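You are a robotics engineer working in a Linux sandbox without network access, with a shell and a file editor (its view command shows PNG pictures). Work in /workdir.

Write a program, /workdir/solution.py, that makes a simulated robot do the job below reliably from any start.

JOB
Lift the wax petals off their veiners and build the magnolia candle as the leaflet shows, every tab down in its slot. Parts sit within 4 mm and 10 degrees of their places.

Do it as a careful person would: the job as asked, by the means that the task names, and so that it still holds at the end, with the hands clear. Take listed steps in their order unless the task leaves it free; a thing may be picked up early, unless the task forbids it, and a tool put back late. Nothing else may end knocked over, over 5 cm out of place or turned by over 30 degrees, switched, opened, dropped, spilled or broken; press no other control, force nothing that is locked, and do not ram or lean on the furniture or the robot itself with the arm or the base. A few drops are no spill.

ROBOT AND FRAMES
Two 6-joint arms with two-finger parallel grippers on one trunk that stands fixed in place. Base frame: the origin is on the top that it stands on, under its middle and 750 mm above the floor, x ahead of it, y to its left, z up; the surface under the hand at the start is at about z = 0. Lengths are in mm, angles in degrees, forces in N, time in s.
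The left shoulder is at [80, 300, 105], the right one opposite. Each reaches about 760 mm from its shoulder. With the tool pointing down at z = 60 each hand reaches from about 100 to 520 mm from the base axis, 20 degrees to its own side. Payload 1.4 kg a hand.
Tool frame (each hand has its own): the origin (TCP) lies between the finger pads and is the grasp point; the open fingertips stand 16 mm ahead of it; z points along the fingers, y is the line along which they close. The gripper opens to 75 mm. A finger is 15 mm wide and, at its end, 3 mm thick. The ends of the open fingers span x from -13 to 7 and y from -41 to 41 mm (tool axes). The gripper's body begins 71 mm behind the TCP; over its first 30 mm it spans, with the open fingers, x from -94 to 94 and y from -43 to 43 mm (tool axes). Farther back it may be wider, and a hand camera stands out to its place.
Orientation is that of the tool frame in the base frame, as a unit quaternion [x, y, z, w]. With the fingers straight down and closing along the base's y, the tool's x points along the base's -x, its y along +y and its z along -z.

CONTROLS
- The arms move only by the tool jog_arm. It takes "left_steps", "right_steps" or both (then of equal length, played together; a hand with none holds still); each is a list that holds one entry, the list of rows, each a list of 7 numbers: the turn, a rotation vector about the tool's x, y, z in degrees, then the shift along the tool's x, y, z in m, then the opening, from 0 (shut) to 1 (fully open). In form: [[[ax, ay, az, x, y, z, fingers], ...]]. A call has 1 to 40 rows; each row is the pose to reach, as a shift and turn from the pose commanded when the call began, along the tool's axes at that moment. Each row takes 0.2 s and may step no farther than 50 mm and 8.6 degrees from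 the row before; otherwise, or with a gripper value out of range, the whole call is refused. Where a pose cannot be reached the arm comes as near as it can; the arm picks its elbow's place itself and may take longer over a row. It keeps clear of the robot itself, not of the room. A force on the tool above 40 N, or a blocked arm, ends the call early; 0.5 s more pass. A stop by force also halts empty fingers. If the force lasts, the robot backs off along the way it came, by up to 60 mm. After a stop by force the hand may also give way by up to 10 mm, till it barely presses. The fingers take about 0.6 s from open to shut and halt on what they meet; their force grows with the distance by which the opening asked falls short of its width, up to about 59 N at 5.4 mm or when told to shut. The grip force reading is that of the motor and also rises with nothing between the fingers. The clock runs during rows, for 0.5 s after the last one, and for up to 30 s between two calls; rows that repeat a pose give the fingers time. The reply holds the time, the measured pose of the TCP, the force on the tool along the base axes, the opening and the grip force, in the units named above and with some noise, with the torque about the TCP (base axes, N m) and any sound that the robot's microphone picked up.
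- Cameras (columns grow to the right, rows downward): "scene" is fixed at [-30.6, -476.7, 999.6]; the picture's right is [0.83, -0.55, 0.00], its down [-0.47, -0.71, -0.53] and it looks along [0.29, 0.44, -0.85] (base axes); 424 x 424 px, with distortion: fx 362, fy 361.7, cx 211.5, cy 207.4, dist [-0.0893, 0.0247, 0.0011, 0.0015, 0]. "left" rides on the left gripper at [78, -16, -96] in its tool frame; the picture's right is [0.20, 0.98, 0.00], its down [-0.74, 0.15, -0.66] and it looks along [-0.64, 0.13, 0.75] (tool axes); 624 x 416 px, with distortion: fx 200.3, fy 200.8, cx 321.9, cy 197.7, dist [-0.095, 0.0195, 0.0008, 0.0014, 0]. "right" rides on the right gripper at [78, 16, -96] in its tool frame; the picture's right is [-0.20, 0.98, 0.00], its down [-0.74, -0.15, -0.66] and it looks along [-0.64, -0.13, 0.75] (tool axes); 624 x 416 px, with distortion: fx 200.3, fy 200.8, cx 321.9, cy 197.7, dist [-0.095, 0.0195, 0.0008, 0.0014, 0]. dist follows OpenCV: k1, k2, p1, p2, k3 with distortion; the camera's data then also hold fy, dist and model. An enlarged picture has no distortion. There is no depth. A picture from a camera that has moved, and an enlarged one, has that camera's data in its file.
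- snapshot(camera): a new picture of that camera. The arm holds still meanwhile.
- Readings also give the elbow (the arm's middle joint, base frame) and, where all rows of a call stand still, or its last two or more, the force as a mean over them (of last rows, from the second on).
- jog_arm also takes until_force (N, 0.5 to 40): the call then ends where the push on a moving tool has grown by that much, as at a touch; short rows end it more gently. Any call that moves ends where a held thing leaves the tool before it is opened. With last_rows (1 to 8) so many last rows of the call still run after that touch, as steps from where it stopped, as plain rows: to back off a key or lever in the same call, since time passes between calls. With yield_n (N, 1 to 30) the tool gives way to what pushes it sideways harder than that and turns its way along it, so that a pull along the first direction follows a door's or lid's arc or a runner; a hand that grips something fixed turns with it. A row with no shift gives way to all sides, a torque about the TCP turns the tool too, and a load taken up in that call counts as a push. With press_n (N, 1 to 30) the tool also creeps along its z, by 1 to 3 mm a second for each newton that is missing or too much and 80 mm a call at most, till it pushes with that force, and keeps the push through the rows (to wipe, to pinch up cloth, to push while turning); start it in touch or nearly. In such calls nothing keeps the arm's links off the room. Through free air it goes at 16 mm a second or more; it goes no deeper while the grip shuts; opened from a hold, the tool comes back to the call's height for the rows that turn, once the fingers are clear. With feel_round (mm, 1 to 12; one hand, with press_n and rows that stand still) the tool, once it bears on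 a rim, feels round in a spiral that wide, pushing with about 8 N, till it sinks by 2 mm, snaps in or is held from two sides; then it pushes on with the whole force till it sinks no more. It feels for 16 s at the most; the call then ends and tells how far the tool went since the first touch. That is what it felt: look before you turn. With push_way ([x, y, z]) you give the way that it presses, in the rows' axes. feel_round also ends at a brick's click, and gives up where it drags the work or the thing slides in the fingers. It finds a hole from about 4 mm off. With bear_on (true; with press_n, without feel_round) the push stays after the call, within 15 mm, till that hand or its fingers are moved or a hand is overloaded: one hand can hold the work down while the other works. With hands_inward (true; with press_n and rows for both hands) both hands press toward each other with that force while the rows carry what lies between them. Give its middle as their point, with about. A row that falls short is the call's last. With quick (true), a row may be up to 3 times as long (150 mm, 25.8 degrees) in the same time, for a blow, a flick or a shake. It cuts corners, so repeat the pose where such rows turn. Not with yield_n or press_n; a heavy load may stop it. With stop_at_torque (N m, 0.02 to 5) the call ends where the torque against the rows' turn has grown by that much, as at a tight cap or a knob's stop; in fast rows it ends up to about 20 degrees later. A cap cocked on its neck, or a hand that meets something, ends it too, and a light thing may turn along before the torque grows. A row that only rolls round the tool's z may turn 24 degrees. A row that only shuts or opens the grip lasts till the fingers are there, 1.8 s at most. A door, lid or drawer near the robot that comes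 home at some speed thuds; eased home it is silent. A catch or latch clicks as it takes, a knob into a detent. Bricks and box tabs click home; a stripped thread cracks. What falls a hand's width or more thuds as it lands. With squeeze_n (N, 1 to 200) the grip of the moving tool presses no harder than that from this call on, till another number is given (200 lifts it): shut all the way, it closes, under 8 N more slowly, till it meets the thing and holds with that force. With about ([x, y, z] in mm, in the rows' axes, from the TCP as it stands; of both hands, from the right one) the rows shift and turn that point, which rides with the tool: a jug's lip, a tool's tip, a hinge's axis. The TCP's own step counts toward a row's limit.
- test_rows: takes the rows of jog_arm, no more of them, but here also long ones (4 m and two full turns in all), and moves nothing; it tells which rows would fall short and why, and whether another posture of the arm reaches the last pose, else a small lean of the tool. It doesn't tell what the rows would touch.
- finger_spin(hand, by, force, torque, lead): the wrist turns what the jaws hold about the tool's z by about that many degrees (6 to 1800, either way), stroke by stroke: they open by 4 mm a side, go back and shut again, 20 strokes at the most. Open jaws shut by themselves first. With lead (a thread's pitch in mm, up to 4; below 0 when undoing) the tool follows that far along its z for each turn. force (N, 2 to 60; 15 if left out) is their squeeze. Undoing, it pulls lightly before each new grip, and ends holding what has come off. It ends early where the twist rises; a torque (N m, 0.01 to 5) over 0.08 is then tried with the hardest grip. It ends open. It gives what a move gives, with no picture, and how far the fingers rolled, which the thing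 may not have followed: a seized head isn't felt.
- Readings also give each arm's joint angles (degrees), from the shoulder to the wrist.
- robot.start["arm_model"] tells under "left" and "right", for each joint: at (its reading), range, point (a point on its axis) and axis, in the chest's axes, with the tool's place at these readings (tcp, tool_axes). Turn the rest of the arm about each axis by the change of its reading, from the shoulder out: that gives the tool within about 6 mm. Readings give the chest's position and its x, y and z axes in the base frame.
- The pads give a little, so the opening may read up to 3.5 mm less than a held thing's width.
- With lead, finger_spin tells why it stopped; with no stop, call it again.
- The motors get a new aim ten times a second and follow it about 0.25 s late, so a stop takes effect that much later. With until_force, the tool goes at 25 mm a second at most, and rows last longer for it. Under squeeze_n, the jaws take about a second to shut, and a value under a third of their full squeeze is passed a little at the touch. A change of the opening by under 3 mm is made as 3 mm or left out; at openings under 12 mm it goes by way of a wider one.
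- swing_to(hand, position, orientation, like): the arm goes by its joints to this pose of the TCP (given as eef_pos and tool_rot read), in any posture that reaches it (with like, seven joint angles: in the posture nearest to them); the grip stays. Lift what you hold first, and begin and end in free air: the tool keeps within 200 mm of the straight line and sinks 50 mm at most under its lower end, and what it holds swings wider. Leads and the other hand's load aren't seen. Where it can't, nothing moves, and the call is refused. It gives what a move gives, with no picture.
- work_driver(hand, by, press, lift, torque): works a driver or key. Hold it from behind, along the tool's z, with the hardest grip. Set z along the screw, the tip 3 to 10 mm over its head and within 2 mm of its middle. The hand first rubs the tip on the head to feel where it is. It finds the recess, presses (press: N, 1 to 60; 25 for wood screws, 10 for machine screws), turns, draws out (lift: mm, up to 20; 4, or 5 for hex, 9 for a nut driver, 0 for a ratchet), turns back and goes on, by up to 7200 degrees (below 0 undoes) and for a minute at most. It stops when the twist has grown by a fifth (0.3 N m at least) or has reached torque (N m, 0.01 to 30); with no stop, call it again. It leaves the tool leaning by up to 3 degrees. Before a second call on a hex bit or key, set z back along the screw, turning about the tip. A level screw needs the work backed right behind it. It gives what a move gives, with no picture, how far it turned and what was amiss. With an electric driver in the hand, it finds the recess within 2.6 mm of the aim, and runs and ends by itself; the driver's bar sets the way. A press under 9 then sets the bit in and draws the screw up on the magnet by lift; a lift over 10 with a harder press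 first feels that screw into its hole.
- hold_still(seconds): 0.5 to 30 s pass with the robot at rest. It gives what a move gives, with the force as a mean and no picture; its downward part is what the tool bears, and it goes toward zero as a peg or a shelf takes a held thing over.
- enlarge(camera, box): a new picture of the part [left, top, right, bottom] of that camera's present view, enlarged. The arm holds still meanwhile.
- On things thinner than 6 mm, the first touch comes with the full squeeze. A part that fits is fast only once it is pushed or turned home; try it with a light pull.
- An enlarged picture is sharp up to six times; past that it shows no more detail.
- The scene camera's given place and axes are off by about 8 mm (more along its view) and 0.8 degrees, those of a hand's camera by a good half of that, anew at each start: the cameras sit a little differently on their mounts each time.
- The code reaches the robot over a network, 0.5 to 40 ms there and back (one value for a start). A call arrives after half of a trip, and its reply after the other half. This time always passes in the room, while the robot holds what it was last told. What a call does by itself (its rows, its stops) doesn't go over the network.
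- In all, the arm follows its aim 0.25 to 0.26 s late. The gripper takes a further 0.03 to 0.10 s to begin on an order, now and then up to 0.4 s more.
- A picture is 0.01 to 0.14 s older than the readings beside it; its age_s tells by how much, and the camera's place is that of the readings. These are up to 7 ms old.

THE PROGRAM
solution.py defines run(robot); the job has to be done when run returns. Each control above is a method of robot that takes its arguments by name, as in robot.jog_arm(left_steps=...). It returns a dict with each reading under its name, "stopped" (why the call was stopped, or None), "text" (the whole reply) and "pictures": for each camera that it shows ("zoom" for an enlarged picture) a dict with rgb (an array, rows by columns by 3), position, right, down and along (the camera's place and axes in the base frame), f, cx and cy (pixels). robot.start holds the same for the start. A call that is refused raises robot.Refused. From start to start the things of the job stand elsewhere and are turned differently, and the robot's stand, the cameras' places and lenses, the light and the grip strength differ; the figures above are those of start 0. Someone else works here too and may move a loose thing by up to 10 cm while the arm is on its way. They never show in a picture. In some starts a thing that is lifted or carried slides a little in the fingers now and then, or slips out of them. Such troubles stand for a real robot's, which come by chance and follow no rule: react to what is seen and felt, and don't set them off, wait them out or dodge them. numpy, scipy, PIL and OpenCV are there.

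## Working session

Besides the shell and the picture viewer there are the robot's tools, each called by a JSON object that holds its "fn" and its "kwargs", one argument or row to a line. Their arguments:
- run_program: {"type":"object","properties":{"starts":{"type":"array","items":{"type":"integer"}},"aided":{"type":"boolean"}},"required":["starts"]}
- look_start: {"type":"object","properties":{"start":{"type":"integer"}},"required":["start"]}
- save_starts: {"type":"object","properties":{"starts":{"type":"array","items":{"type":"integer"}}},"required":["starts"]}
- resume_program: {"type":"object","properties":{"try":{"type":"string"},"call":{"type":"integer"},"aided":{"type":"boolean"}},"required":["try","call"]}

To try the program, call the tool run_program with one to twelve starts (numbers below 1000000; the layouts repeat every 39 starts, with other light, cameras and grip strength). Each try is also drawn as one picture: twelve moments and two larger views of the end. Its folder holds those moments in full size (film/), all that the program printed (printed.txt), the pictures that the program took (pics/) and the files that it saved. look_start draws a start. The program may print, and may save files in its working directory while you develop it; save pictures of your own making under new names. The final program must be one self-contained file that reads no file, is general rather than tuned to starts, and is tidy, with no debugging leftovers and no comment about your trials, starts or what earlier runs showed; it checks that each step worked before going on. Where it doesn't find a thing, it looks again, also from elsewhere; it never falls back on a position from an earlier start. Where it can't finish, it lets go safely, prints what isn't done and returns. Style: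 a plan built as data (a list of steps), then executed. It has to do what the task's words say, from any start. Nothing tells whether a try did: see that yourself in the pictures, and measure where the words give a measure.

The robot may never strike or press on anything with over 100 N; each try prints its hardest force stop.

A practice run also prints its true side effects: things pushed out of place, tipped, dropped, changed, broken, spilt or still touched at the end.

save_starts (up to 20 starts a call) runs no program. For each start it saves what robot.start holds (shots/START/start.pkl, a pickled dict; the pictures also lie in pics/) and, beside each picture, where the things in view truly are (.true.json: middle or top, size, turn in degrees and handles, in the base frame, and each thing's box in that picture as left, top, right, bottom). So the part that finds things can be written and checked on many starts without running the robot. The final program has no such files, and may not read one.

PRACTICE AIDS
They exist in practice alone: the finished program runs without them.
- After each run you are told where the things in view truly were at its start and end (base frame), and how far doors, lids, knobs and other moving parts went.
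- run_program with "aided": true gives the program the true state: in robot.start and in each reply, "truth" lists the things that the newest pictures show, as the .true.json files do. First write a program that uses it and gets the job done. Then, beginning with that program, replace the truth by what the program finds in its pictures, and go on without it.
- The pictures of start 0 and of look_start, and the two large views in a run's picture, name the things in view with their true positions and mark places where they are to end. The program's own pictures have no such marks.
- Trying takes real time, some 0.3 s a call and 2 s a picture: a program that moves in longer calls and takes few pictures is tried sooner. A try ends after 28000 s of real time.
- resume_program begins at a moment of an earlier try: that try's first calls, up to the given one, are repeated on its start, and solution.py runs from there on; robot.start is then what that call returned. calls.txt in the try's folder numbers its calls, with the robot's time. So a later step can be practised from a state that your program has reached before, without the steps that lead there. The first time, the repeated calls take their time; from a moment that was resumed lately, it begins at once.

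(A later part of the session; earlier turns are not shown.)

```bash
cd /workdir && wc -l parts/* && cat parts/a_geometry.py parts/b_arm.py parts/c_room.py
```

```text
  104 parts/a_geometry.py
  199 parts/b_arm.py
  156 parts/c_room.py
  168 parts/d_shapes.py
  151 parts/e_vision.py
  228 parts/f_finding.py
  217 parts/g_planning.py
  262 parts/h_workshop.py
  399 parts/i_building.py
 1884 total
"""Builds the magnolia candle: white petals, then the heart, then pink petals.

The hand cameras fit shape models to the outlines that they see. That calibrates the arms on
the flower base, finds the parts, and measures each held part against its slot before it goes in.
Lengths are in mm and angles in degrees; a pose is a 4 x 4 matrix, a twist is (radians, mm).
"""
import functools
import itertools
from dataclasses import dataclass

import cv2
import numpy as np
from scipy.interpolate import CubicSpline
from scipy.ndimage import gaussian_filter1d
from scipy.optimize import least_squares
from scipy.spatial.transform import Rotation

cv2.setNumThreads(1)


class Setback(Exception):
    """A step went wrong in a way that a fresh look and another try may mend."""


# ---------------------------------------------------------------- geometry

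DOWN = np.diag([-1.0, 1.0, -1.0])
UP = np.array([0.0, 0.0, 1.0])


def rot(axis, degrees):
    angle = np.radians(np.asarray(degrees, float))
    i = "xyz".index(axis)
    j, k = (i + 1) % 3, (i + 2) % 3
    R = np.zeros(angle.shape + (3, 3))
    R[..., i, i] = 1
    R[..., j, j] = R[..., k, k] = np.cos(angle)
    R[..., k, j] = np.sin(angle)
    R[..., j, k] = -R[..., k, j]
    return R


def pose(R=np.eye(3), at=(0, 0, 0)):
    at = np.asarray(at, float)
    T = np.zeros(np.broadcast_shapes(R.shape[:-2], at.shape[:-1]) + (4, 4))
    T[..., :3, :3], T[..., :3, 3], T[..., 3, 3] = R, at, 1
    return T


def inv(T):
    R = np.swapaxes(T[..., :3, :3], -1, -2)
    return pose(R, -(R @ T[..., :3, 3:])[..., 0])


def apply(T, points):
    """Maps one point or a list of points through one pose or a stack of poses."""
    points = np.asarray(points, float)
    if points.ndim == 1:
        return T[..., :3, :3] @ points + T[..., :3, 3]
    return points @ np.swapaxes(T[..., :3, :3], -1, -2) + T[..., None, :3, 3]


def raised(T, height):
    return pose(at=np.multiply.outer(height, UP)) @ T


def from_twist(twist):
    return pose(Rotation.from_rotvec(twist[..., :3]).as_matrix(), twist[..., 3:])


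def to_twist(T):
    return np.concatenate([Rotation.from_matrix(T[..., :3, :3]).as_rotvec(), T[..., :3, 3]], -1)


def adjoint(T):
    """Carries a twist from the frame T to the frame in which T is given."""
    R = T[:3, :3]
    return np.block([[R, np.zeros((3, 3))], [np.cross(T[:3, 3], R.T).T, R]])


def spread(degrees, mm):
    """Covariance of a twist, from its standard deviations."""
    return np.diag(np.r_[np.radians(degrees) * np.ones(3), mm * np.ones(3)] ** 2)


def norm(v):
    return np.linalg.norm(v, axis=-1)


def unit(v):
    return v / np.maximum(norm(v), 1e-9)[..., None]


def angle_between(a, b):
    return np.degrees(np.arccos(np.clip((unit(a) * unit(b)).sum(-1), -1, 1)))


def heading(T):
    return np.degrees(np.arctan2(T[..., 1, 0], T[..., 0, 0]))


def grid(*axes):
    """All combinations of the given values, one row each."""
    return np.stack(np.meshgrid(*axes, indexing="ij"), -1).reshape(-1, len(axes)).astype(float)


# ---------------------------------------------------------------- arms

SIDES = {"left": 1.0, "right": -1.0}
UPPER_ARM, FOREARM, WRIST = 264.0, np.array([245.0, 0, 60]), 74.0
WRIST_TO_TCP = np.array([44.0, 0, 166.3])
JOINT_LOW = np.array([-140.0, -60, 2, -88, -75, -118])
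JOINT_HIGH = np.array([140.0, 118, 170, 88, 75, 118])
FULL_OPENING = 75.0
JOINT_SCATTER = 0.12        # how far friction lets a joint stop from where it was sent
JOINT_SETS = np.array(list(itertools.product([False, True], repeat=6)))


def chain(side, q):
    """Elbow, wrist and tool pose at the joint angles q."""
    R = rot("z", q[..., 0])
    shoulder = [60, 300 * side, 105] + R @ [20, 0, 0]
    R = R @ rot("y", q[..., 1])
    elbow = shoulder + R @ [0, 0, UPPER_ARM]
    R = R @ rot("y", q[..., 2] - 90)
    wrist = elbow + R @ FOREARM
    R = R @ rot("y", q[..., 3] - 90)
    wrist = wrist - R @ [0, 0, WRIST]
    R = R @ rot("x", q[..., 4]) @ DOWN @ rot("z", q[..., 5])
    return elbow, wrist, pose(R, wrist + R @ WRIST_TO_TCP)


def forward(side, q):
    return chain(side, q)[2]


def inverse(side, T):
    """Joint angles for the tool pose T; NaN where it is out of reach."""
    x, y, z = np.moveaxis(apply(T, -WRIST_TO_TCP) - [60, 300 * side, 105], -1, 0)
    yaw = np.arctan2(y, x)
    Q = rot("z", -np.degrees(yaw)) @ T[..., :3, :3] @ DOWN
    lean = np.arctan2(Q[..., 0, 2], Q[..., 2, 2])
    out, up = np.hypot(x, y) - 20 + WRIST * np.sin(lean), z + WRIST * np.cos(lean)
    forearm = norm(FOREARM)
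    cosine = (out ** 2 + up ** 2 - UPPER_ARM ** 2 - forearm ** 2) / (2 * UPPER_ARM * forearm)
    bend = np.arccos(np.where(abs(cosine) <= 1, cosine, np.nan))
    lift = np.arctan2(out, up) - np.arctan2(forearm * np.sin(bend), UPPER_ARM + forearm * cosine)
    elbow = bend + np.arctan2(FOREARM[2], FOREARM[0])
    return np.degrees(np.stack([yaw, lift, elbow, lean + np.pi - lift - elbow,
                                np.arcsin(np.clip(-Q[..., 1, 2], -1, 1)),
                                -np.arctan2(Q[..., 1, 0], Q[..., 1, 1])], -1))


def margin(q):
    """Degrees left before the nearest joint limit."""
    return np.nan_to_num(np.minimum(q - JOINT_LOW, JOINT_HIGH - q).min(-1), nan=-99.0)


def camera_pose(data):
    return pose(np.c_[data["right"], data["down"], data["along"]], data["position"])


class Arm:
    """One arm. Joint angles are as the motors read them, poses are calibrated."""

    def __init__(self, robot, name):
        self.robot, self.name, self.side = robot, name, SIDES[name]
        self.offsets, self.mount_error = np.zeros(6), np.zeros(6)
        self.band_bias, self.balance = np.zeros((2, 6)), np.ones(3, np.float32)
        self.opening = FULL_OPENING
        self.read(robot.start)
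        self.command = self.q
        self.lens = robot.start["pictures"][name]
        self.nominal_mount = inv(forward(self.side, self.q)) @ camera_pose(self.lens)

    def read(self, reply):
        s, j = self.side, reply[self.name + "_joint angles"]
        q = np.array([-s * j[0], j[1], j[3], j[4], s * (j[5] - 90), -s * j[6]])
        tcp = forward(s, q)[:3, 3]
        J = (forward(s, q + 0.01 * np.eye(6))[:, :3, 3] - tcp) / 0.01
        self.q = q + J @ np.linalg.solve(J.T @ J + 4 * np.eye(3), reply[self.name + "_eef_pos"] - tcp)
        self.width = reply[self.name + "_gripper_width"]

    @property
    def mount(self):
        return self.nominal_mount @ from_twist(self.mount_error)

    def tool(self, q=None):
        return forward(self.side, (self.q if q is None else q) + self.offsets)

    def solve(self, T):
        return inverse(self.side, T) - self.offsets

    def band(self, q, direction):
        """How far the command must lead each joint for it to move against its friction."""
        reach = norm(chain(self.side, q)[1][..., :2] - [60, 300 * self.side])
        half = np.zeros_like(q) + [0.36, 0, 0.75, 0.7, 0.65, 0.58]
        half[..., 1] = np.clip(0.1 + 0.0026 * reach, 0.5, 1.5)
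        bias = self.band_bias
        return direction * (half + (bias[0] - bias[1]) / 2) + bias.mean(0)

    def synchronise(self):
        """Makes the robot's commanded pose known: the pose where the arm stands."""
        T, s = forward(self.side, self.q), self.side
        q = self.command = self.q
        try:
            self.read(self.robot.swing_to(
                hand=self.name, position=T[:3, 3].tolist(),
                orientation=Rotation.from_matrix(T[:3, :3]).as_quat().tolist(),
                like=[float(a) for a in (-s * q[0], q[1], 0, q[2], q[3], 90 + s * q[4], -s * q[5])]))
        except self.robot.Refused:
            self.read(self.robot.hold_still(seconds=0.5))

    def send(self, commands, **options):
        """Plays joint commands as rows; raises Setback if the robot didn't follow them all."""
        rows = []
        for a, b in zip([self.command, *commands], commands):
            parts = int(self.steps(a, b, 44, 8.0) + 1)
            rows += list(np.linspace(a, b, parts + 1)[1:])
        for first in range(0, len(rows), 21):
            chunk = np.array(rows[first:first + 21])
            twists = to_twist(inv(forward(self.side, self.command)) @ forward(self.side, chunk))
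            steps = np.c_[np.degrees(twists[:, :3]), twists[:, 3:] / 1000,
                          np.full(len(chunk), self.opening / FULL_OPENING)]
            try:
                reply = self.robot.jog_arm(**{self.name + "_steps": [steps.tolist()]}, **options)
            except self.robot.Refused as refusal:
                self.synchronise()
                raise Setback(f"a move was refused: {refusal}")
            self.read(reply)
            self.command = chunk[-1]
            if reply["stopped"] or "short by" in reply["text"]:
                self.synchronise()
                raise Setback(f"the {self.name} arm stopped short: {reply['stopped']}")

    def steps(self, a, b, mm, degrees):
        """Length of the joint move from a to b, in steps of at most the given size."""
        T = forward(self.side, np.linspace(a, b, 5))
        twists = to_twist(inv(T[:-1]) @ T[1:])
        return 4 * max(norm(twists[:, 3:]).max() / mm, np.degrees(norm(twists[:, :3])).max() / degrees)

    def follow(self, waypoints, pace=36.0, rest=2):
        """Moves through joint waypoints at up to pace mm a row, leading each joint by its friction."""
        start, commands, direction = self.q, [], np.zeros(6)
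        for a, b in zip([start, *waypoints], waypoints):
            direction = np.where(abs(b - a) > 0.02, np.sign(b - a), direction)
            parts = int(self.steps(a, b, pace, min(7.0, pace / 2.5)) + 1)
            path = np.linspace(a, b, parts + 1)[1 if commands else 0:]
            commands += list(path + self.band(path, direction))
        self.send(commands + commands[-1:] * rest)
        moved = (direction != 0) & (abs(self.q - start) > 0.08) & (rest > 0)
        lag = np.clip(self.command - self.q - self.band(self.q, direction), -0.3, 0.3)
        self.band_bias[0] += 0.35 * lag * (moved & (direction > 0))
        self.band_bias[1] += 0.35 * lag * (moved & (direction < 0))
        self.band_bias = np.clip(self.band_bias, -0.5, 0.5)

    def rates(self, frame):
        """Turn and shift of a frame that rides on the tool, per degree of each joint, in base axes."""
        here, moved = self.tool() @ frame, self.tool(self.q + 0.01 * np.eye(6)) @ frame
        turns = Rotation.from_matrix(moved[:, :3, :3] @ here[:3, :3].T).as_rotvec(degrees=True)
        return np.c_[turns, moved[:, :3, 3] - here[:3, 3]].T / 0.01

    def miss(self, frame, goal):
        """Turn (degrees) and shift that would bring a frame on the tool to its goal."""
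        here = self.tool() @ frame
        turn = Rotation.from_matrix(goal[:3, :3] @ here[:3, :3].T).as_rotvec(degrees=True)
        return np.r_[turn, goal[:3, 3] - here[:3, 3]]

    def correction(self, frame, goal, tolerance):
        """The joint move that best mends the miss, given that every joint that moves adds scatter."""
        J, miss = self.rates(frame) / tolerance[:, None], self.miss(frame, goal) / tolerance
        sets = J * JOINT_SETS[:, None, :]
        moves = np.linalg.pinv(sets) @ miss
        moves = np.clip(self.q + moves, JOINT_LOW + 1.5, JOINT_HIGH - 1.5) - self.q
        cost = norm(moves @ J.T - miss) ** 2 + JOINT_SCATTER ** 2 * (sets ** 2).sum((1, 2))
        best = cost[1:].argmin() + 1
        return moves[best] * JOINT_SETS[best]

    def settle(self, frame, goal, tolerance, tries=6):
        """Nudges a frame on the tool to within tolerance (turns, then shifts) of its goal."""
        tolerance, shove = np.asarray(tolerance, float), np.zeros(6)
        for _ in range(tries):
            if (abs(self.miss(frame, goal)) <= tolerance).all():
                return
            before, move = self.q, self.correction(frame, goal, tolerance)
            self.follow([before + move + np.sign(move) * (shove - 0.04) * (abs(move) > 0.04)], pace=6, rest=1)
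            shove = np.where((abs(move) > 0.02) & (abs(self.q - before) < 0.04), shove + 0.1, 0)
            self.expect(frame, goal, 6)

    def expect(self, frame, goal, mm):
        if norm(self.miss(frame, goal)[3:]) > mm:
            raise Setback(f"something is in the {self.name} hand's way")

    def move(self, frame, goal, pace=8):
        """A short move that takes a frame on the tool to its goal."""
        q = self.solve(goal @ inv(frame))
        if margin(q) < -1.5:
            raise Setback(f"the {self.name} arm can't reach that pose")
        self.follow([np.clip(q, JOINT_LOW + 1.2, JOINT_HIGH - 1.2)], pace, rest=1)

    def set_fingers(self, opening, **options):
        self.opening = float(np.clip(opening, 0, FULL_OPENING))
        self.send([self.q + self.band(self.q, 0)] * 6, **options)


# ---------------------------------------------------------------- room

# A finger's cross-sections in the tool frame: z, x of its back and front, y of its inner and outer face.
FINGER = np.array([[15.2, -4.75, 5.7, 0.15, 2.8], [13.7, -6.06, 6.75, 0.09, 3.0], [4, -14.9, 6.7, 0.07, 4.8],
                   [-3, -20.9, 6.7, 0.24, 6.06], [-10, -27.3, 6.5, 0.73, 7.35], [-20, -36.3, 6.7, 1.33, 10.8],
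                   [-32, -47.2, 6.7, 2.06, 15.95], [-42, -71, 6.7, 2, 21], [-50, -92, 6.7, 2, 25],
                   [-68, -94, 6.7, 2, 27]])
CELL, CORNER, CELLS = 4.0, np.array([-160.0, -900.0]), (240, 450)
CELL_CENTRES = np.float32(CORNER + CELL * (grid(*map(np.arange, CELLS)) + 0.5)).reshape(*CELLS, 2)
LEVELS = (1.0, 9, 17, 25, 33, 41, 49, 60, 75, 100)
TALL = 1000.0


def finger_points(opening):
    points = []
    for z, back, front, _, thickness in FINGER[:7]:
        across = np.linspace(back, front, int((front - back) / 10) + 2)
        outer = opening / 2 + thickness
        points += [grid(across, [-outer, outer], [z]), grid(across[[0, -1]], [-opening / 2, opening / 2], [z])]
    return np.concatenate(points)


def palm_points(side, opening):
    outer = opening / 2 + 26
    return np.concatenate([
        grid([-71, -45, -20, 6], np.linspace(-outer, outer, 2), [-42]),
        grid([-94], np.linspace(-outer, outer, 6), [-50, -72]),
        grid([-50, 10], np.linspace(-1, 1, 5) * max(outer, 43), [-70]),
        grid([-75, -15], [-25, 25], [-110, -150]),
        grid([84], [-16 * side - 12, -16 * side + 12], [-92]),
        grid([68, 101], [-16 * side - 12, -16 * side + 12], [-108]),
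        grid([20, 45], [-10 * side], [-115])])


def arm_points(side, q):
    """Points round the elbow, the wrist and the wrist's motor."""
    elbow, wrist, _ = chain(side, q)
    R = rot("z", q[..., 0]) @ rot("y", q[..., 1:4].sum(-1) - 180)
    ring = grid([-35, 35], [-35, 35], [0])
    return np.concatenate([elbow[..., None, :] + ring, wrist[..., None, :] + ring,
                           apply(pose(R, wrist), grid([100], [-28, 28], [-35, 70]))], -2)


def cells(points):
    index = ((points[..., :2] - CORNER) * (1 / CELL)).astype(int)
    return np.clip(index[..., 0], 0, CELLS[0] - 1), np.clip(index[..., 1], 0, CELLS[1] - 1)


def disc(point, radius):
    x, y = CELL_CENTRES[:, :1, 0] - point[0], CELL_CENTRES[:1, :, 1] - point[1]
    return x ** 2 + y ** 2 < radius ** 2


def widened(heights, mm):
    size = 2 * round(mm / CELL) + 1
    return cv2.dilate(heights, cv2.getStructuringElement(cv2.MORPH_ELLIPSE, (size, size)))


class Room:
    """Heights of what stands on the table: a place is free from where bare table shows through it."""

    def __init__(self):
        x, y = np.moveaxis(CELL_CENTRES, -1, 0)
        # Only the air between and above the hands' home places is taken as free unseen.
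        self.unseen = np.where((abs(y) < 430) & (x < 560), np.maximum(95, 1.5 * (x - 440)), TALL).astype(np.float32)
        self.seen = np.full(CELLS, TALL, np.float32)

    def carve(self, picture, bare):
        for level in LEVELS:
            index = np.nonzero(self.seen > level)
            points = np.c_[CELL_CENTRES[index], np.full(len(index[0]), level)]
            free = picture.lookup(bare, points) > 0
            self.seen[index[0][free], index[1][free]] = level if level > LEVELS[0] else 0

    def heights(self):
        heights = np.minimum(self.seen, self.unseen)
        for foot, radius, height in (((60, 300), 50, 160), ((60, -300), 50, 160), ((0, 0), 40, TALL)):
            heights[disc(foot, radius)] = height
        return heights


class Obstacles:
    """A height map made ready for checking one arm's postures against it."""

    def __init__(self, arm, heights):
        self.arm, self.heights = arm, heights
        self.tight, self.medium, self.wide = (widened(heights, mm) for mm in (4, 8, 20))
        self.walls = np.where(disc((60, 300 * arm.side), 100), 0, self.medium)

    @staticmethod
    def above(heights, points):
        return (points[..., 2] - heights[cells(points)]).min(-1)

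    def hand_room(self, q, opening, finger_map, palm_map):
        arm = self.arm
        T = arm.tool(q)
        palm = np.minimum(self.above(palm_map, apply(T, palm_points(arm.side, opening))),
                          self.above(self.walls, arm_points(arm.side, q + arm.offsets)) - 35)
        return self.above(finger_map, apply(T, finger_points(opening))), palm

    def in_transit(self, q, opening, load=None, narrow=False):
        """Air under the lowest point of the hand and its load, with a wide berth as a rule."""
        heights = self.tight if narrow else self.wide
        air = np.minimum(*self.hand_room(q, opening, heights, heights))
        if load is None:
            return air
        return np.minimum(air, self.above(heights, apply(self.arm.tool(q), load)))

    def lifted(self, q, height, load=None):
        """Postures that take the hand straight up from q, leaning outward about its lowest point where they must."""
        arm, path = self.arm, []
        T, leans = arm.tool(q), np.arange(0, 50, 1.5)
        points = apply(T, [[0, 0, FINGER[0, 0]]] if load is None else load)
        pivot = points[points[:, 2].argmin()]
        swung = pose(rot("z", q[0]) @ rot("y", -leans) @ rot("z", -q[0]), pivot) @ pose(at=-pivot) @ T
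        for rise in np.linspace(0, height, int(height / 20) + 2)[1:] if height > 0 else []:
            options = arm.solve(raised(swung, rise))
            fits = margin(options) > min(2.0, margin(q))
            if not fits.any():
                break
            path.append(options[fits.argmax()])
        return path

    def route(self, goal, opening, load=None):
        """Waypoints from the present posture to goal: up, across and down, as low as is safe; None if there are none."""
        arm = self.arm
        points = np.concatenate([finger_points(opening), palm_points(arm.side, opening)]
                                + ([] if load is None else [load]))
        lowest = [apply(arm.tool(q), points)[:, 2].min() for q in (arm.q, goal)]
        for narrow, folded, level in itertools.product((False, True), (False, True), (48, 70, 95, 120, 150, 190)):
            up, down = (self.lifted(q, level - low, load) for q, low in zip((arm.q, goal), lowest))
            across = [([arm.q] + up)[-1], ([goal] + down)[-1]]
            if folded:
                across[1:1] = [np.r_[q[0], -8, 75, 80, 0, q[5]] for q in across]
            path = np.concatenate([np.linspace(a, b, int(arm.steps(a, b, 12, 4)) + 2)
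                                   for a, b in zip(across, across[1:])])
            air = self.in_transit(path, opening, load, narrow)
            leaving = narrow * min(8, (air > 12).argmax())
            if air[leaving:].min() > 12:
                return up + across[1:-1] + down[::-1] + [goal]
        return None

    def viewpoints(self, target, distances, opening, load=None):
        """Safe postures that show the target clear of the hand, and the camera's place in each."""
        arm = self.arm
        yaw, lean, side = grid(np.arange(-180, 180, 20), np.arange(-10, 60, 12), np.arange(-48, 49, 12)).T
        bearing = np.degrees(np.arctan2(target[1] - 300 * arm.side, target[0] - 60))
        R = rot("z", bearing) @ rot("y", -lean) @ rot("x", side) @ DOWN @ rot("z", yaw)
        sights = unit(np.array([[0, -0.3, 1], [-0.4, -0.4, 1], [0.4, -0.4, 1], [0, -0.6, 1]]))
        spots = apply(arm.mount, np.concatenate([d * sights for d in distances]))
        q = arm.solve(pose(R[:, None], target - spots @ R.transpose(0, 2, 1)).reshape(-1, 4, 4))
        q = q[(margin(q) > 4) & (abs(q[:, 0]) < 110)]
        q = q[self.in_transit(q, opening, load) > 20]
        return q, (arm.tool(q) @ arm.mount)[:, :3, 3]
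```

```bash
cd /workdir && cat parts/g_planning.py
```

```text
# ---------------------------------------------------------------- grasps and moves

FINGER_TIP = FINGER[0, 0]
SLOT_DEPTH = 11.7
SLOTS = {WHITE: OUTER_SLOTS, HEART: [CENTRE_HOLE], PINK: INNER_SLOTS}     # in the order of building
SPINS = {WHITE: np.eye(4)[None], PINK: np.eye(4)[None], HEART: pose(rot("z", np.arange(0, 360, 20)))}
PROPS = {WHITE: (0, 42, 50, 58), PINK: (0, 34, 42, 50, 58), HEART: (0,)}     # raised this far, it still falls back
TIP_AIR = 0.8       # left between the fingertips and the table


def seat_of(kind, slot):
    """The pose, on the base, of a part whose tab is down in that slot."""
    return SLOTS[kind][slot] @ pose(at=-kind.foot - SLOT_DEPTH * UP)


def standing(kind, slot):
    """The same once it is let go and leans on the slot's outer wall."""
    lean = kind.seated_lean
    return SLOTS[kind][slot] @ pose(rot("y", lean), [-0.09 * lean, 0, -SLOT_DEPTH]) @ pose(at=-kind.foot)


@dataclass(eq=False)
class Grasp:
    pose: np.ndarray    # the tool in the part's frame
    width: float        # of the part between the pads
    opening: float      # on the way in
    give: float         # how much higher it may be taken to spare the table
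    cost: float
    for_slots: bool = True


def tool_at(point, R, depth):
    return pose(R, point - R @ [0.5, 0, FINGER_TIP - depth])


def rim_grasps(kind, along, depth, leans, **sizes):
    """Across the blade by its two rims, with the camera over the tab or over the tip; best if it sees the face."""
    rim = kind.body[:, 8:10].mean(1)
    point = np.array([np.interp(along, BLADE_RINGS, rim[:, 0]), 0, np.interp(along, BLADE_RINGS, rim[:, 2])])
    face, grasps = unit(np.cross(rim[-1] - rim[0], [0, 1, 0])), []
    for lean, spin in itertools.product(leans, (0, 180)):
        T = tool_at(point, rot("y", -lean) @ DOWN @ rot("z", spin), depth)
        edge_on = max(angle_between(apply(T, [78, 0, -96]) - kind.middle, face) - 66, 0)
        grasps.append(Grasp(T, cost=abs(lean) / 200 + edge_on / 14, **sizes))
    return grasps


def tab_grasps(kind, height):
    """By the tab, to draw a petal whose rims are hemmed in out into the open."""
    R = rot("y", kind.rest_tilts[0])
    point = height * UP
    depth = R[2] @ point - (kind.mesh.vertices @ R[2]).min() - TIP_AIR
    grasps = []
    for (lean, spin), roll in itertools.product([(0, 180), (-15, 180), (-30, 180), (-28, 0)], (-20, 0, 20)):
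        level = rot("y", lean) @ DOWN @ rot("z", spin)
        corner = [6.7 if spin else -5.0, 0, FINGER_TIP]
        at = [depth * np.tan(np.radians(-lean - (0 if spin else 40))).clip(max=0), 0, -depth] - level @ corner
        at[2] += max(0, -depth - apply(pose(level, at), [-corner[0], 0, FINGER_TIP])[2])
        grasps.append(Grasp(pose(R.T @ rot("x", roll), point) @ pose(level, at), 10, 19, 5, 1.5 + abs(roll) / 80, False))
    return grasps


def overturned_grasps(kind):
    """By the tab that sticks up from an overturned petal: by its edges to shift it, by its faces to turn it over."""
    R = rot("y", -kind.rest_tilts[1])
    edges = [Grasp(tool_at(-3.5 * UP, R @ rot("y", lean) @ DOWN @ rot("z", spin), 0), 10, 22, 4, 0.3, False)
             for lean in (0, 20) for spin in (0, 180)]
    return edges + [Grasp(tool_at(-3.5 * UP, rot("z", spin), 0), 3.6, 14, 2, 0.3, False) for spin in (-90, 90)]


GRASPS = {
    WHITE: rim_grasps(WHITE, 0.61, 7, range(-8, 50, 8), width=54.5, opening=66, give=3.5)
    + tab_grasps(WHITE, -2.5) + overturned_grasps(WHITE),
    PINK: rim_grasps(PINK, 0.75, 4, range(-8, 66, 6), width=38, opening=48, give=1.5)
    + tab_grasps(PINK, 0) + overturned_grasps(PINK),
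    HEART: [Grasp(tool_at(17 * UP, rot("y", lean) @ DOWN, 9 - abs(lean) / 15), 21, 38, 4, abs(lean) / 40)
            for lean in range(-60, 61, 15)]}


def hand_distance(points, width):
    """Least distance from the hand to points in the tool frame; below zero if one is inside it."""
    x, y, z = np.moveaxis(points, -1, 0)
    back, front, inner, outer = (np.interp(-z, -FINGER[:, 0], column) for column in FINGER[:, 1:].T)
    y = abs(y) - width / 2
    finger = np.stack([np.maximum(0.76 * (back - x), x - front), np.maximum(inner - y, y - outer), z - FINGER_TIP], -1)
    palm = np.stack([abs(x) - 100, y - 30, z + 66], -1)
    return np.minimum(*(norm(np.maximum(d, 0)) + np.minimum(d.max(-1), 0) for d in (finger, palm))).min(-1)


def slot_clearances(kind, grip, width):
    """The hand's distance at a slot from the earlier layers, then from a part in each next slot round."""
    layers = list(SLOTS)[:list(SLOTS).index(kind)]
    below = [apply(standing(k, s), k.skin) for k in layers for s in range(len(SLOTS[k]))]
    groups = [np.concatenate([BASE.vertices] + below)]
    groups += [apply(standing(kind, s), kind.skin) for s in range(1, len(SLOTS[kind]))]
    view = inv(seat_of(kind, 0) @ grip)
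    return np.array([hand_distance(apply(view, points), width) for points in groups])


@functools.cache
def clearances_of(kind):
    return np.array([slot_clearances(kind, grasp.pose, grasp.width + 5) - 99 * (not grasp.for_slots)
                     for grasp in GRASPS[kind]])


def crowding(clearances, slot, taken):
    """Cost of working at a slot while those in the set taken are filled."""
    count = clearances.shape[-1]
    least = clearances[..., [0] + [(s - slot) % count for s in taken if s != slot]].min(-1)
    return np.where(least > 0.5, np.exp(-(least.clip(0.5) - 2) / 1.5), np.inf)


def above_table(T, grasp, floor=0.0):
    """How far the tool must be raised for its open fingertips to clear the table."""
    return np.maximum(floor + TIP_AIR - apply(T, finger_points(grasp.opening)[:16])[..., 2].min(-1), 0)


def posture_cost(obstacles, tools, opening, rise, on_table):
    """Cost of holding the tool at each pose and rise mm over it; infinite where it can't be done."""
    arm = obstacles.arm
    q = arm.solve(tools)
    free = np.minimum(margin(q), margin(arm.solve(raised(tools, rise))))
    cost, can = np.full(free.shape, np.inf), free > 1.5
    reach = norm(tools[can][:, :2, 3] - [60, 300 * arm.side])
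    total = np.exp(-(free[can] - 2) / 4) + np.maximum(reach - 430, 0) / 200
    fingers, palm = obstacles.hand_room(q[can], opening, obstacles.heights, obstacles.medium)
    total += 0.4 * np.maximum(8 - palm, 0) + np.where(palm < 3, 3, 0)
    if on_table:
        points = apply(tools[can], finger_points(opening))
        near = [obstacles.above(heights, points) for heights in (obstacles.tight, obstacles.medium)]
        total += sum(weight * np.clip(-air, 0, 15) for weight, air in zip((0.5, 0.12, 0.03), [fingers] + near))
    cost[can] = np.where(total < 25, total, np.inf)
    return cost


def table_cost(obstacles, kind, poses, grasp):
    """Cost of a grasp on a part at each pose, and the turn about its own axis that gives it."""
    tools = poses[:, None] @ SPINS[kind] @ grasp.pose
    lift = above_table(tools, grasp, np.minimum(apply(poses, kind.mesh.vertices)[..., 2].min(-1), 3)[:, None])
    cost = posture_cost(obstacles, raised(tools, lift), grasp.opening, 25, True)
    cost += np.where(lift > grasp.give, np.inf, 0.5 * (lift / grasp.give) ** 2)
    return cost.min(1), cost.argmin(1)


def release_cost(obstacles, kind, rests, grasp):
    """Cost of leaving a held part on each resting place, and the pose in which to let it go."""
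    poses = np.array([resting(kind, rests[:, :3, :3] @ rot("y", prop), apply(rests, kind.middle)) for prop in PROPS[kind]])
    costs, spins = map(np.array, zip(*(table_cost(obstacles, kind, T, grasp) for T in poses)))
    costs += np.array(PROPS[kind])[:, None] / 25
    best = costs.argmin(0), np.arange(len(rests))
    return costs[best], poses[best] @ SPINS[kind][spins[best]]


def slot_cost(obstacles, kind, base, grasp):
    """Cost of a grasp at each slot, apart from crowding, and the turn that gives it."""
    seats = base @ np.array([seat_of(kind, s) for s in range(len(SLOTS[kind]))])
    cost = posture_cost(obstacles, seats[:, None] @ SPINS[kind] @ grasp.pose, grasp.width + 5, 32, False)
    return cost.min(1), cost.argmin(1)


class Planner:
    """Finds the cheapest chain of moves that fills a kind's slots. A part that can't go straight to a slot
    is set down on the table, or stood in another slot, and taken anew. A move costs 1 and more for its risks."""

    def __init__(self, kind, base, rests, table_maps, flower_maps):
        self.kind, self.base, self.rests = kind, base, rests
        self.table_maps, self.flower_maps = table_maps, flower_maps
        self.grasps, self.slots = GRASPS[kind], range(len(SLOTS[kind]))
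        self.at_rest = np.array([[table_cost(m, kind, rests, g)[0] for g in self.grasps] for m in table_maps.values()])
        self.to_rest = np.array([[release_cost(m, kind, rests, g)[0] for g in self.grasps] for m in table_maps.values()])
        self.at_slot = np.array([[slot_cost(m, kind, base, g)[0] for g in self.grasps] for m in flower_maps.values()])
        self.taking = 1 + np.array([grasp.cost for grasp in self.grasps])
        self.sets = [frozenset(c) for n in range(len(self.slots), -1, -1) for c in itertools.combinations(self.slots, n)]
        self.work = {taken: np.stack([self.at_slot[..., s] + crowding(clearances_of(kind), s, taken)
                                      for s in self.slots], -1) for taken in self.sets}
        self.to_finish = {taken: 0.0 if len(taken) == len(self.slots) else 200.0 for taken in self.sets}
        for taken in self.sets[1:] * 4:
            self.to_finish[taken] = min(self.to_finish[taken], self.adding(taken), self.restanding(taken)[0])

    def delivery(self, work, taken):
        """Cost of seating the held part in each slot and finishing from there."""
        return work + [np.inf if s in taken else self.to_finish[taken | {s}] for s in self.slots]

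    def adding(self, taken):
        return (self.at_rest.min(-1) + self.taking + self.delivery(self.work[taken], taken).min(-1)).min()

    def restanding(self, taken):
        """(cost, slot, costs by arm and grasp) of the best move of a seated part to another slot."""
        options = [(np.inf, None, None)]
        for slot in taken:
            work = self.work[taken - {slot}]
            onward = np.delete(self.delivery(work, taken - {slot}), slot, -1).min(-1, initial=np.inf)
            costs = work[..., slot] + self.taking + onward + 1
            options.append((costs.min(), slot, costs))
        return min(options, key=lambda option: option[0])

    def values(self, taken):
        """Cost to finish with a part in each arm and grasp, and with a part on each resting place."""
        in_hand = self.delivery(self.work[taken], taken).min(-1)
        for _ in range(4):
            resting_value = (self.at_rest + (self.taking + in_hand)[..., None]).min((0, 1))
            in_hand = np.minimum(in_hand, (self.to_rest + resting_value).min(-1))
        return in_hand, resting_value

    def destinations(self, arm, grasp, taken, missed):
        """(slot or None, pose) where a part held with this grasp could go, the best first."""
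        kind = self.kind
        to_slots, spins = slot_cost(self.flower_maps[arm], kind, self.base, grasp)
        clearances = slot_clearances(kind, grasp.pose, grasp.width + 5) - 99 * (not grasp.for_slots)
        to_slots = self.delivery(to_slots + [crowding(clearances, s, taken) for s in self.slots], taken)
        to_rests, releases = release_cost(self.table_maps[arm], kind, self.rests, grasp)
        poses = np.r_[[self.base @ seat_of(kind, s) @ SPINS[kind][spins[s]] for s in self.slots], releases]
        costs = np.r_[to_slots, to_rests + np.minimum(self.values(taken)[1], 400)]
        costs += sum(norm(apply(poses, kind.middle) - place) < 12 for place in missed) ** 2
        return [(int(k) if k in self.slots else None, poses[k]) for k in np.argsort(costs)[:25] if costs[k] < np.inf]
```

```bash
cd /workdir && cat parts/h_workshop.py
```

```text
# ---------------------------------------------------------------- knowing the workplace

FOLDED = np.array([0, -25, 100, 84, 0, 0.0])
GOOD_FIT = {WHITE: 0.58, PINK: 0.58, HEART: 0.45}
FINGER_SIGHTINGS = {1: 30, 3: 55, 5: FULL_OPENING}     # the opening to show after so many sightings of the base
BASE_TIERS = ((64, 14), (42, 28), (26, 36))


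@dataclass(eq=False)
class Part:
    kind: Kind
    estimate: Estimate          # in the robot's frame while loose, in the flower base's once in a slot
    slot: int = None
    inspected: bool = False

    @property
    def middle(self):
        return apply(self.estimate.pose, self.kind.middle)


def stamp(heights, kind, T):
    points = apply(T, np.r_[kind.skin, kind.tab.reshape(-1, 3), kind.tab.mean(1)])
    np.maximum.at(heights, cells(points), np.maximum(points[:, 2], 1))
    return heights


def room_under(kind, T):
    """How high anything under a part can reach: nothing is there if it lies flat on the table."""
    points, heights = apply(T, np.r_[kind.skin, kind.tab.reshape(-1, 3), kind.tab.mean(1)]), np.full(CELLS, TALL, np.float32)
    flat = points[:, 2].min() < 6 and min(angle_between(T[2, :3], R[2]) for R in rot("y", kind.rest_tilts)) < 5
    np.minimum.at(heights, cells(points), 0 if flat or kind is HEART else np.maximum(points[:, 2] - 4, 0))
    return -widened(-heights, 4)


class Workplace:
    """What is known of the table, and the ways to learn more. One arm works while the other is folded away."""

    def __init__(self, robot):
        self.arms = [Arm(robot, name) for name in SIDES]
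        self.arm, self.room, self.base = self.arms[0], Room(), None
        self.parts, self.sightings, self.overviews, self.blanks = [], [], [], []
        self.searches = self.inspections = 0
        self.parking = {arm: FOLDED for arm in self.arms}

    def loose(self, kind=None):
        return [part for part in self.parts if part.slot is None and kind in (None, part.kind)]

    def seated(self, kind=None):
        return [part for part in self.parts if part.slot is not None and kind in (None, part.kind)]

    def missing(self, kind):
        return len(SLOTS[kind]) - sum(part.kind is kind for part in self.parts)

    def placed(self, part):
        return part.estimate.pose if part.slot is None else self.base @ part.estimate.pose

    def bodies(self, but=None):
        return [(part.kind.mesh, self.placed(part)) for part in self.parts if part is not but]

    def obstacles(self, arm, without=()):
        heights = self.room.heights()
        for radius, height in BASE_TIERS if self.base is not None else ():
            tier = disc(self.base[:3, 3], radius)
            heights[tier] = np.maximum(heights[tier], height)
        for part in self.parts:
            if part not in without:
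                stamp(heights, part.kind, self.placed(part))
        other, = (a for a in self.arms if a is not arm)
        elbow, wrist, tool = chain(other.side, self.parking[other])
        for point, radius in ((elbow, 55), (wrist, 75), (tool[:3, 3], 70)):
            heights[disc(point, radius)] = TALL
        return Obstacles(arm, heights)

    def travel(self, q, load=None):
        arm = self.arm
        route = self.obstacles(arm).route(q, max(arm.opening, arm.width), load) if margin(q) > 0 else None
        if route is None:
            raise Setback(f"there is no free way for the {arm.name} arm")
        arm.follow(route)

    def reachable(self, arm, tool, opening, load=None):
        q = arm.solve(tool)
        return margin(q) > 0 and self.obstacles(arm).route(q, opening, load) is not None

    def park(self):
        """Folds the working arm, as far to its own side as there is room."""
        arm, obstacles = self.arm, self.obstacles(self.arm)
        postures = FOLDED + np.outer([0, 30, 50, 70], [arm.side, 0, 0, 0, 0, 0])
        free = np.minimum.accumulate(obstacles.in_transit(postures, FULL_OPENING)) > 30
        self.parking[arm] = postures[max(free.sum() - 1, 0)]
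        if abs(arm.q - self.parking[arm]).max() > 3:
            self.travel(self.parking[arm])

    def use(self, arm):
        if arm is not self.arm:
            self.park()
            self.arm = arm

    def fold_arms(self):
        for arm in self.arms:
            arm.synchronise()
            wide_view(arm)
            arm.follow(self.obstacles(arm).lifted(arm.q, 70) + [FOLDED])

    def view(self, target, distances, aside=(0, 0), arms=None):
        """Brings a hand's camera over the target, or that far aside of it, as nearly as can be."""
        options = []
        for arm in arms or self.arms:
            q, eyes = self.obstacles(arm).viewpoints(target, distances, FULL_OPENING)
            cost = angle_between(eyes - target, np.r_[aside, distances[0]]) / 4 + abs(q - arm.q).max(1) / 100
            cost += 1.5 * (arm is not self.arm) + np.maximum(abs(q[:, 0]) - 60, 0) / 20
            options += [(cost[k], arm, q[k]) for k in np.argsort(cost)[:3]]
        for _, arm, q in sorted(options, key=lambda option: option[0]):
            try:
                self.use(arm)
                arm.opening = FULL_OPENING
                return self.travel(q)
            except Setback:
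                continue
        raise Setback("no camera can be brought over that place")

    def sight_base(self, expected):
        """Looks for the base from here, first where it is expected; says whether it was seen."""
        arm = self.arm
        for spots in (lambda: expected, lambda: lime_spots(wide_view(arm))[:3]):
            for spot in spots():
                picture = close_view(arm, spot, 80)
                fit = find_base(picture, spot)
                if fit.score > 0.58 and angle_between(fit.pose[:3, 2], UP) < 14 and abs(fit.pose[2, 3]) < 50:
                    self.sightings.append(Sighting(picture, fit, True))
                    self.base = calibrate(self.arms, self.sightings, fit.pose if self.base is None else self.base)
                    return True
        return False

    def locate_base(self):
        for x, y in itertools.product((320, 230, 400), (80, -80, 240, -240)):
            self.view(np.array([x, y, 0.0]), (330, 400), arms=[self.arms[y < 0]])
            if self.sight_base([]):
                return self.arms.sort(key=lambda arm: -arm.side * self.base[1, 3])
        raise Setback("the flower base is nowhere to be seen")

    def calibrate_arm(self, which):
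        """Shows the base to one arm's camera from postures as unlike as can be, and the fingers too."""
        arm, middle = self.arms[which], apply(self.base, BASE_MIDDLE)
        self.use(arm)
        q, eyes = self.obstacles(arm).viewpoints(middle, (170, 230, 300, 400), FULL_OPENING)
        usable = (angle_between(eyes - middle, UP) < 50) & (abs(q[:, 0]) < 88)
        q, appeal = q[usable], -norm(eyes - middle)[usable] / 6
        novelty, seen = -norm(q[:, 3:] - [60, 0, 0]), 0
        for attempt in range(14):
            posture = q[(novelty + appeal).argmax()]
            unlike = norm((q - posture) * [2, 1.5, 1.5, 1.5, 1, 0.4])
            novelty = np.minimum(novelty, unlike) if attempt else unlike
            try:
                self.travel(posture)
            except Setback:
                continue
            if self.sight_base([apply(self.base, BASE_MIDDLE)]):
                seen += 1
                if seen in FINGER_SIGHTINGS:
                    self.sight_fingers(FINGER_SIGHTINGS[seen])
            if seen == 8:
                break
        if seen < 4:
            raise Setback(f"the {arm.name} arm has seen too little of the flower base")
        self.room = Room()
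        for picture in self.overviews:
            self.room.carve(picture, bare_table(picture))

    def sight_fingers(self, opening):
        arm = self.arm
        arm.set_fingers(opening)
        picture = close_view(arm, apply(arm.tool(), [0, 0, -5]), 50)
        fit = find_fingers(picture)
        if fit.score > 0.5:
            self.sightings.append(Sighting(picture, fit, False))
            self.base = calibrate(self.arms, self.sightings, self.base)
        self.overviews.append(wide_view(arm))
        arm.opening = FULL_OPENING

    def survey(self, which):
        """Maps one arm's half of the table, working outward from the base."""
        arm, (x, y) = self.arms[which], self.base[:2, 3]
        self.room.seen[disc((x, y), 72)] = 0
        for row, across in enumerate(a for a in np.arange(-400, 401, 160) * arm.side if (y + a) * arm.side > -50):
            for along in (-140, 120)[::(-1) ** row]:
                self.scan(np.array([x + along, y + across, 0]), arms=[arm])

    def search(self, kind):
        """Looks the table over again, from other places each time, until no part of this kind is missing."""
        self.blanks, self.searches = [], self.searches + 1
        aside = rot("z", 137 * self.searches)[:2, 0] * 70
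        targets = list(self.base[:3, 3] + grid([-150, 0, 130], np.arange(-480, 481, 160), [0]))
        while targets and self.missing(kind):
            here = self.arm.tool()[:3, 3]
            self.scan(targets.pop(int(norm(np.array(targets) - here).argmin())), aside)

    def scan(self, target, aside=(0, 0), arms=None):
        """Maps what shows round a target, and looks closely at each patch of colour that isn't accounted for."""
        try:
            self.view(target, (280, 340), aside, arms)
        except Setback:
            return
        picture = wide_view(self.arm)
        self.room.carve(picture, bare_table(picture))
        eye, spots = picture.camera[:3, 3], colour_spots(picture)
        for kind, place in sorted(spots, key=lambda spot: list(SLOTS).index(spot[0])):
            kinds = [k for k in {kind, WHITE if kind is PINK else kind} if self.missing(k)]
            known = picture.lookup(cover_of(picture, self.bodies() + [(BASE, self.base)]), place) < 1000
            tried = sum(norm(blank - place) < 25 for blank in self.blanks)
            on_table = (self.room.seen[disc(place, 60)] == 0).mean() > 0.15
            if kinds and on_table and not known and tried < 2 and angle_between(eye - place, UP) < 42:
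                if not self.identify(kinds, place):
                    self.blanks.append(place)

    def identify(self, kinds, place):
        picture = close_view(self.arm, place, 60)
        self.room.carve(picture, bare_table(picture))
        fits = [Part(kind, find_part(kind, place, [picture], self.bodies())) for kind in kinds]
        part = max(fits, key=lambda part: part.estimate.score)
        apart = all(norm(apply(self.placed(p), p.kind.middle) - part.middle) > 16 for p in self.parts)
        if part.estimate.score > GOOD_FIT[part.kind] and part.middle[2] < 75 and apart:
            self.parts.append(part)
            return True
        return False

    def measure(self, part, degrees, mm):
        """Fits a loose part anew from here, allowing for that much error. Something may hide half of it."""
        kind, prior = part.kind, part.estimate.loosened(degrees, mm, part.kind.middle)
        picture = close_view(self.arm, apply(prior.pose, kind.mesh.vertices), 14)
        fit = track(picture, kind.whole, prior, cover_of(picture, self.bodies(part)), search_steps(mm))
        as_expected = norm(apply(fit.pose, kind.middle) - part.middle) < 2 + mm
        if fit.score < GOOD_FIT[kind] - (0.25 if as_expected else 0.1):
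            raise Setback(f"the {kind.name} isn't where it was")
        part.estimate = fit

    def inspect(self, part, twice):
        """Looks down on a loose part, for its pose and the room round it; forgets it if it isn't there."""
        kind, place, others, pictures = part.kind, part.middle, self.bodies(part), []
        for aside in ((0, 0), rot("z", 137 * self.inspections)[:2, 0] * 110):
            self.view(place, (170, 220, 290), aside)
            pictures.insert(0, close_view(self.arm, place, 75))
            self.room.carve(pictures[0], bare_table(pictures[0]))
            covers = [cover_of(picture, others) for picture in pictures]
            fits = [refit(kind, part.estimate.loosened(3, 3, kind.middle), pictures, covers, search_steps(3)),
                    find_part(kind, place, pictures, others)]
            part.estimate = max(fits, key=lambda fit: fit.score)
            if part.estimate.score < 0.3 or part.estimate.score > GOOD_FIT[kind] + 0.1 and not twice:
                break
        self.inspections += 1
        if part.estimate.score < GOOD_FIT[kind] - 0.08:
            self.parts.remove(part)
            return self.scan(place)
        self.room.seen = np.minimum(self.room.seen, room_under(kind, part.estimate.pose))
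        part.inspected = True


def search_steps(mm):
    """Reaches for tracking something that may be about that far from where it is expected."""
    return (6, 5, 4, 2.5, 1.5, 0.8, 0.6, 0.6) if mm > 2 else (3, 2.5, 1.5, 0.8, 0.6, 0.6)
```

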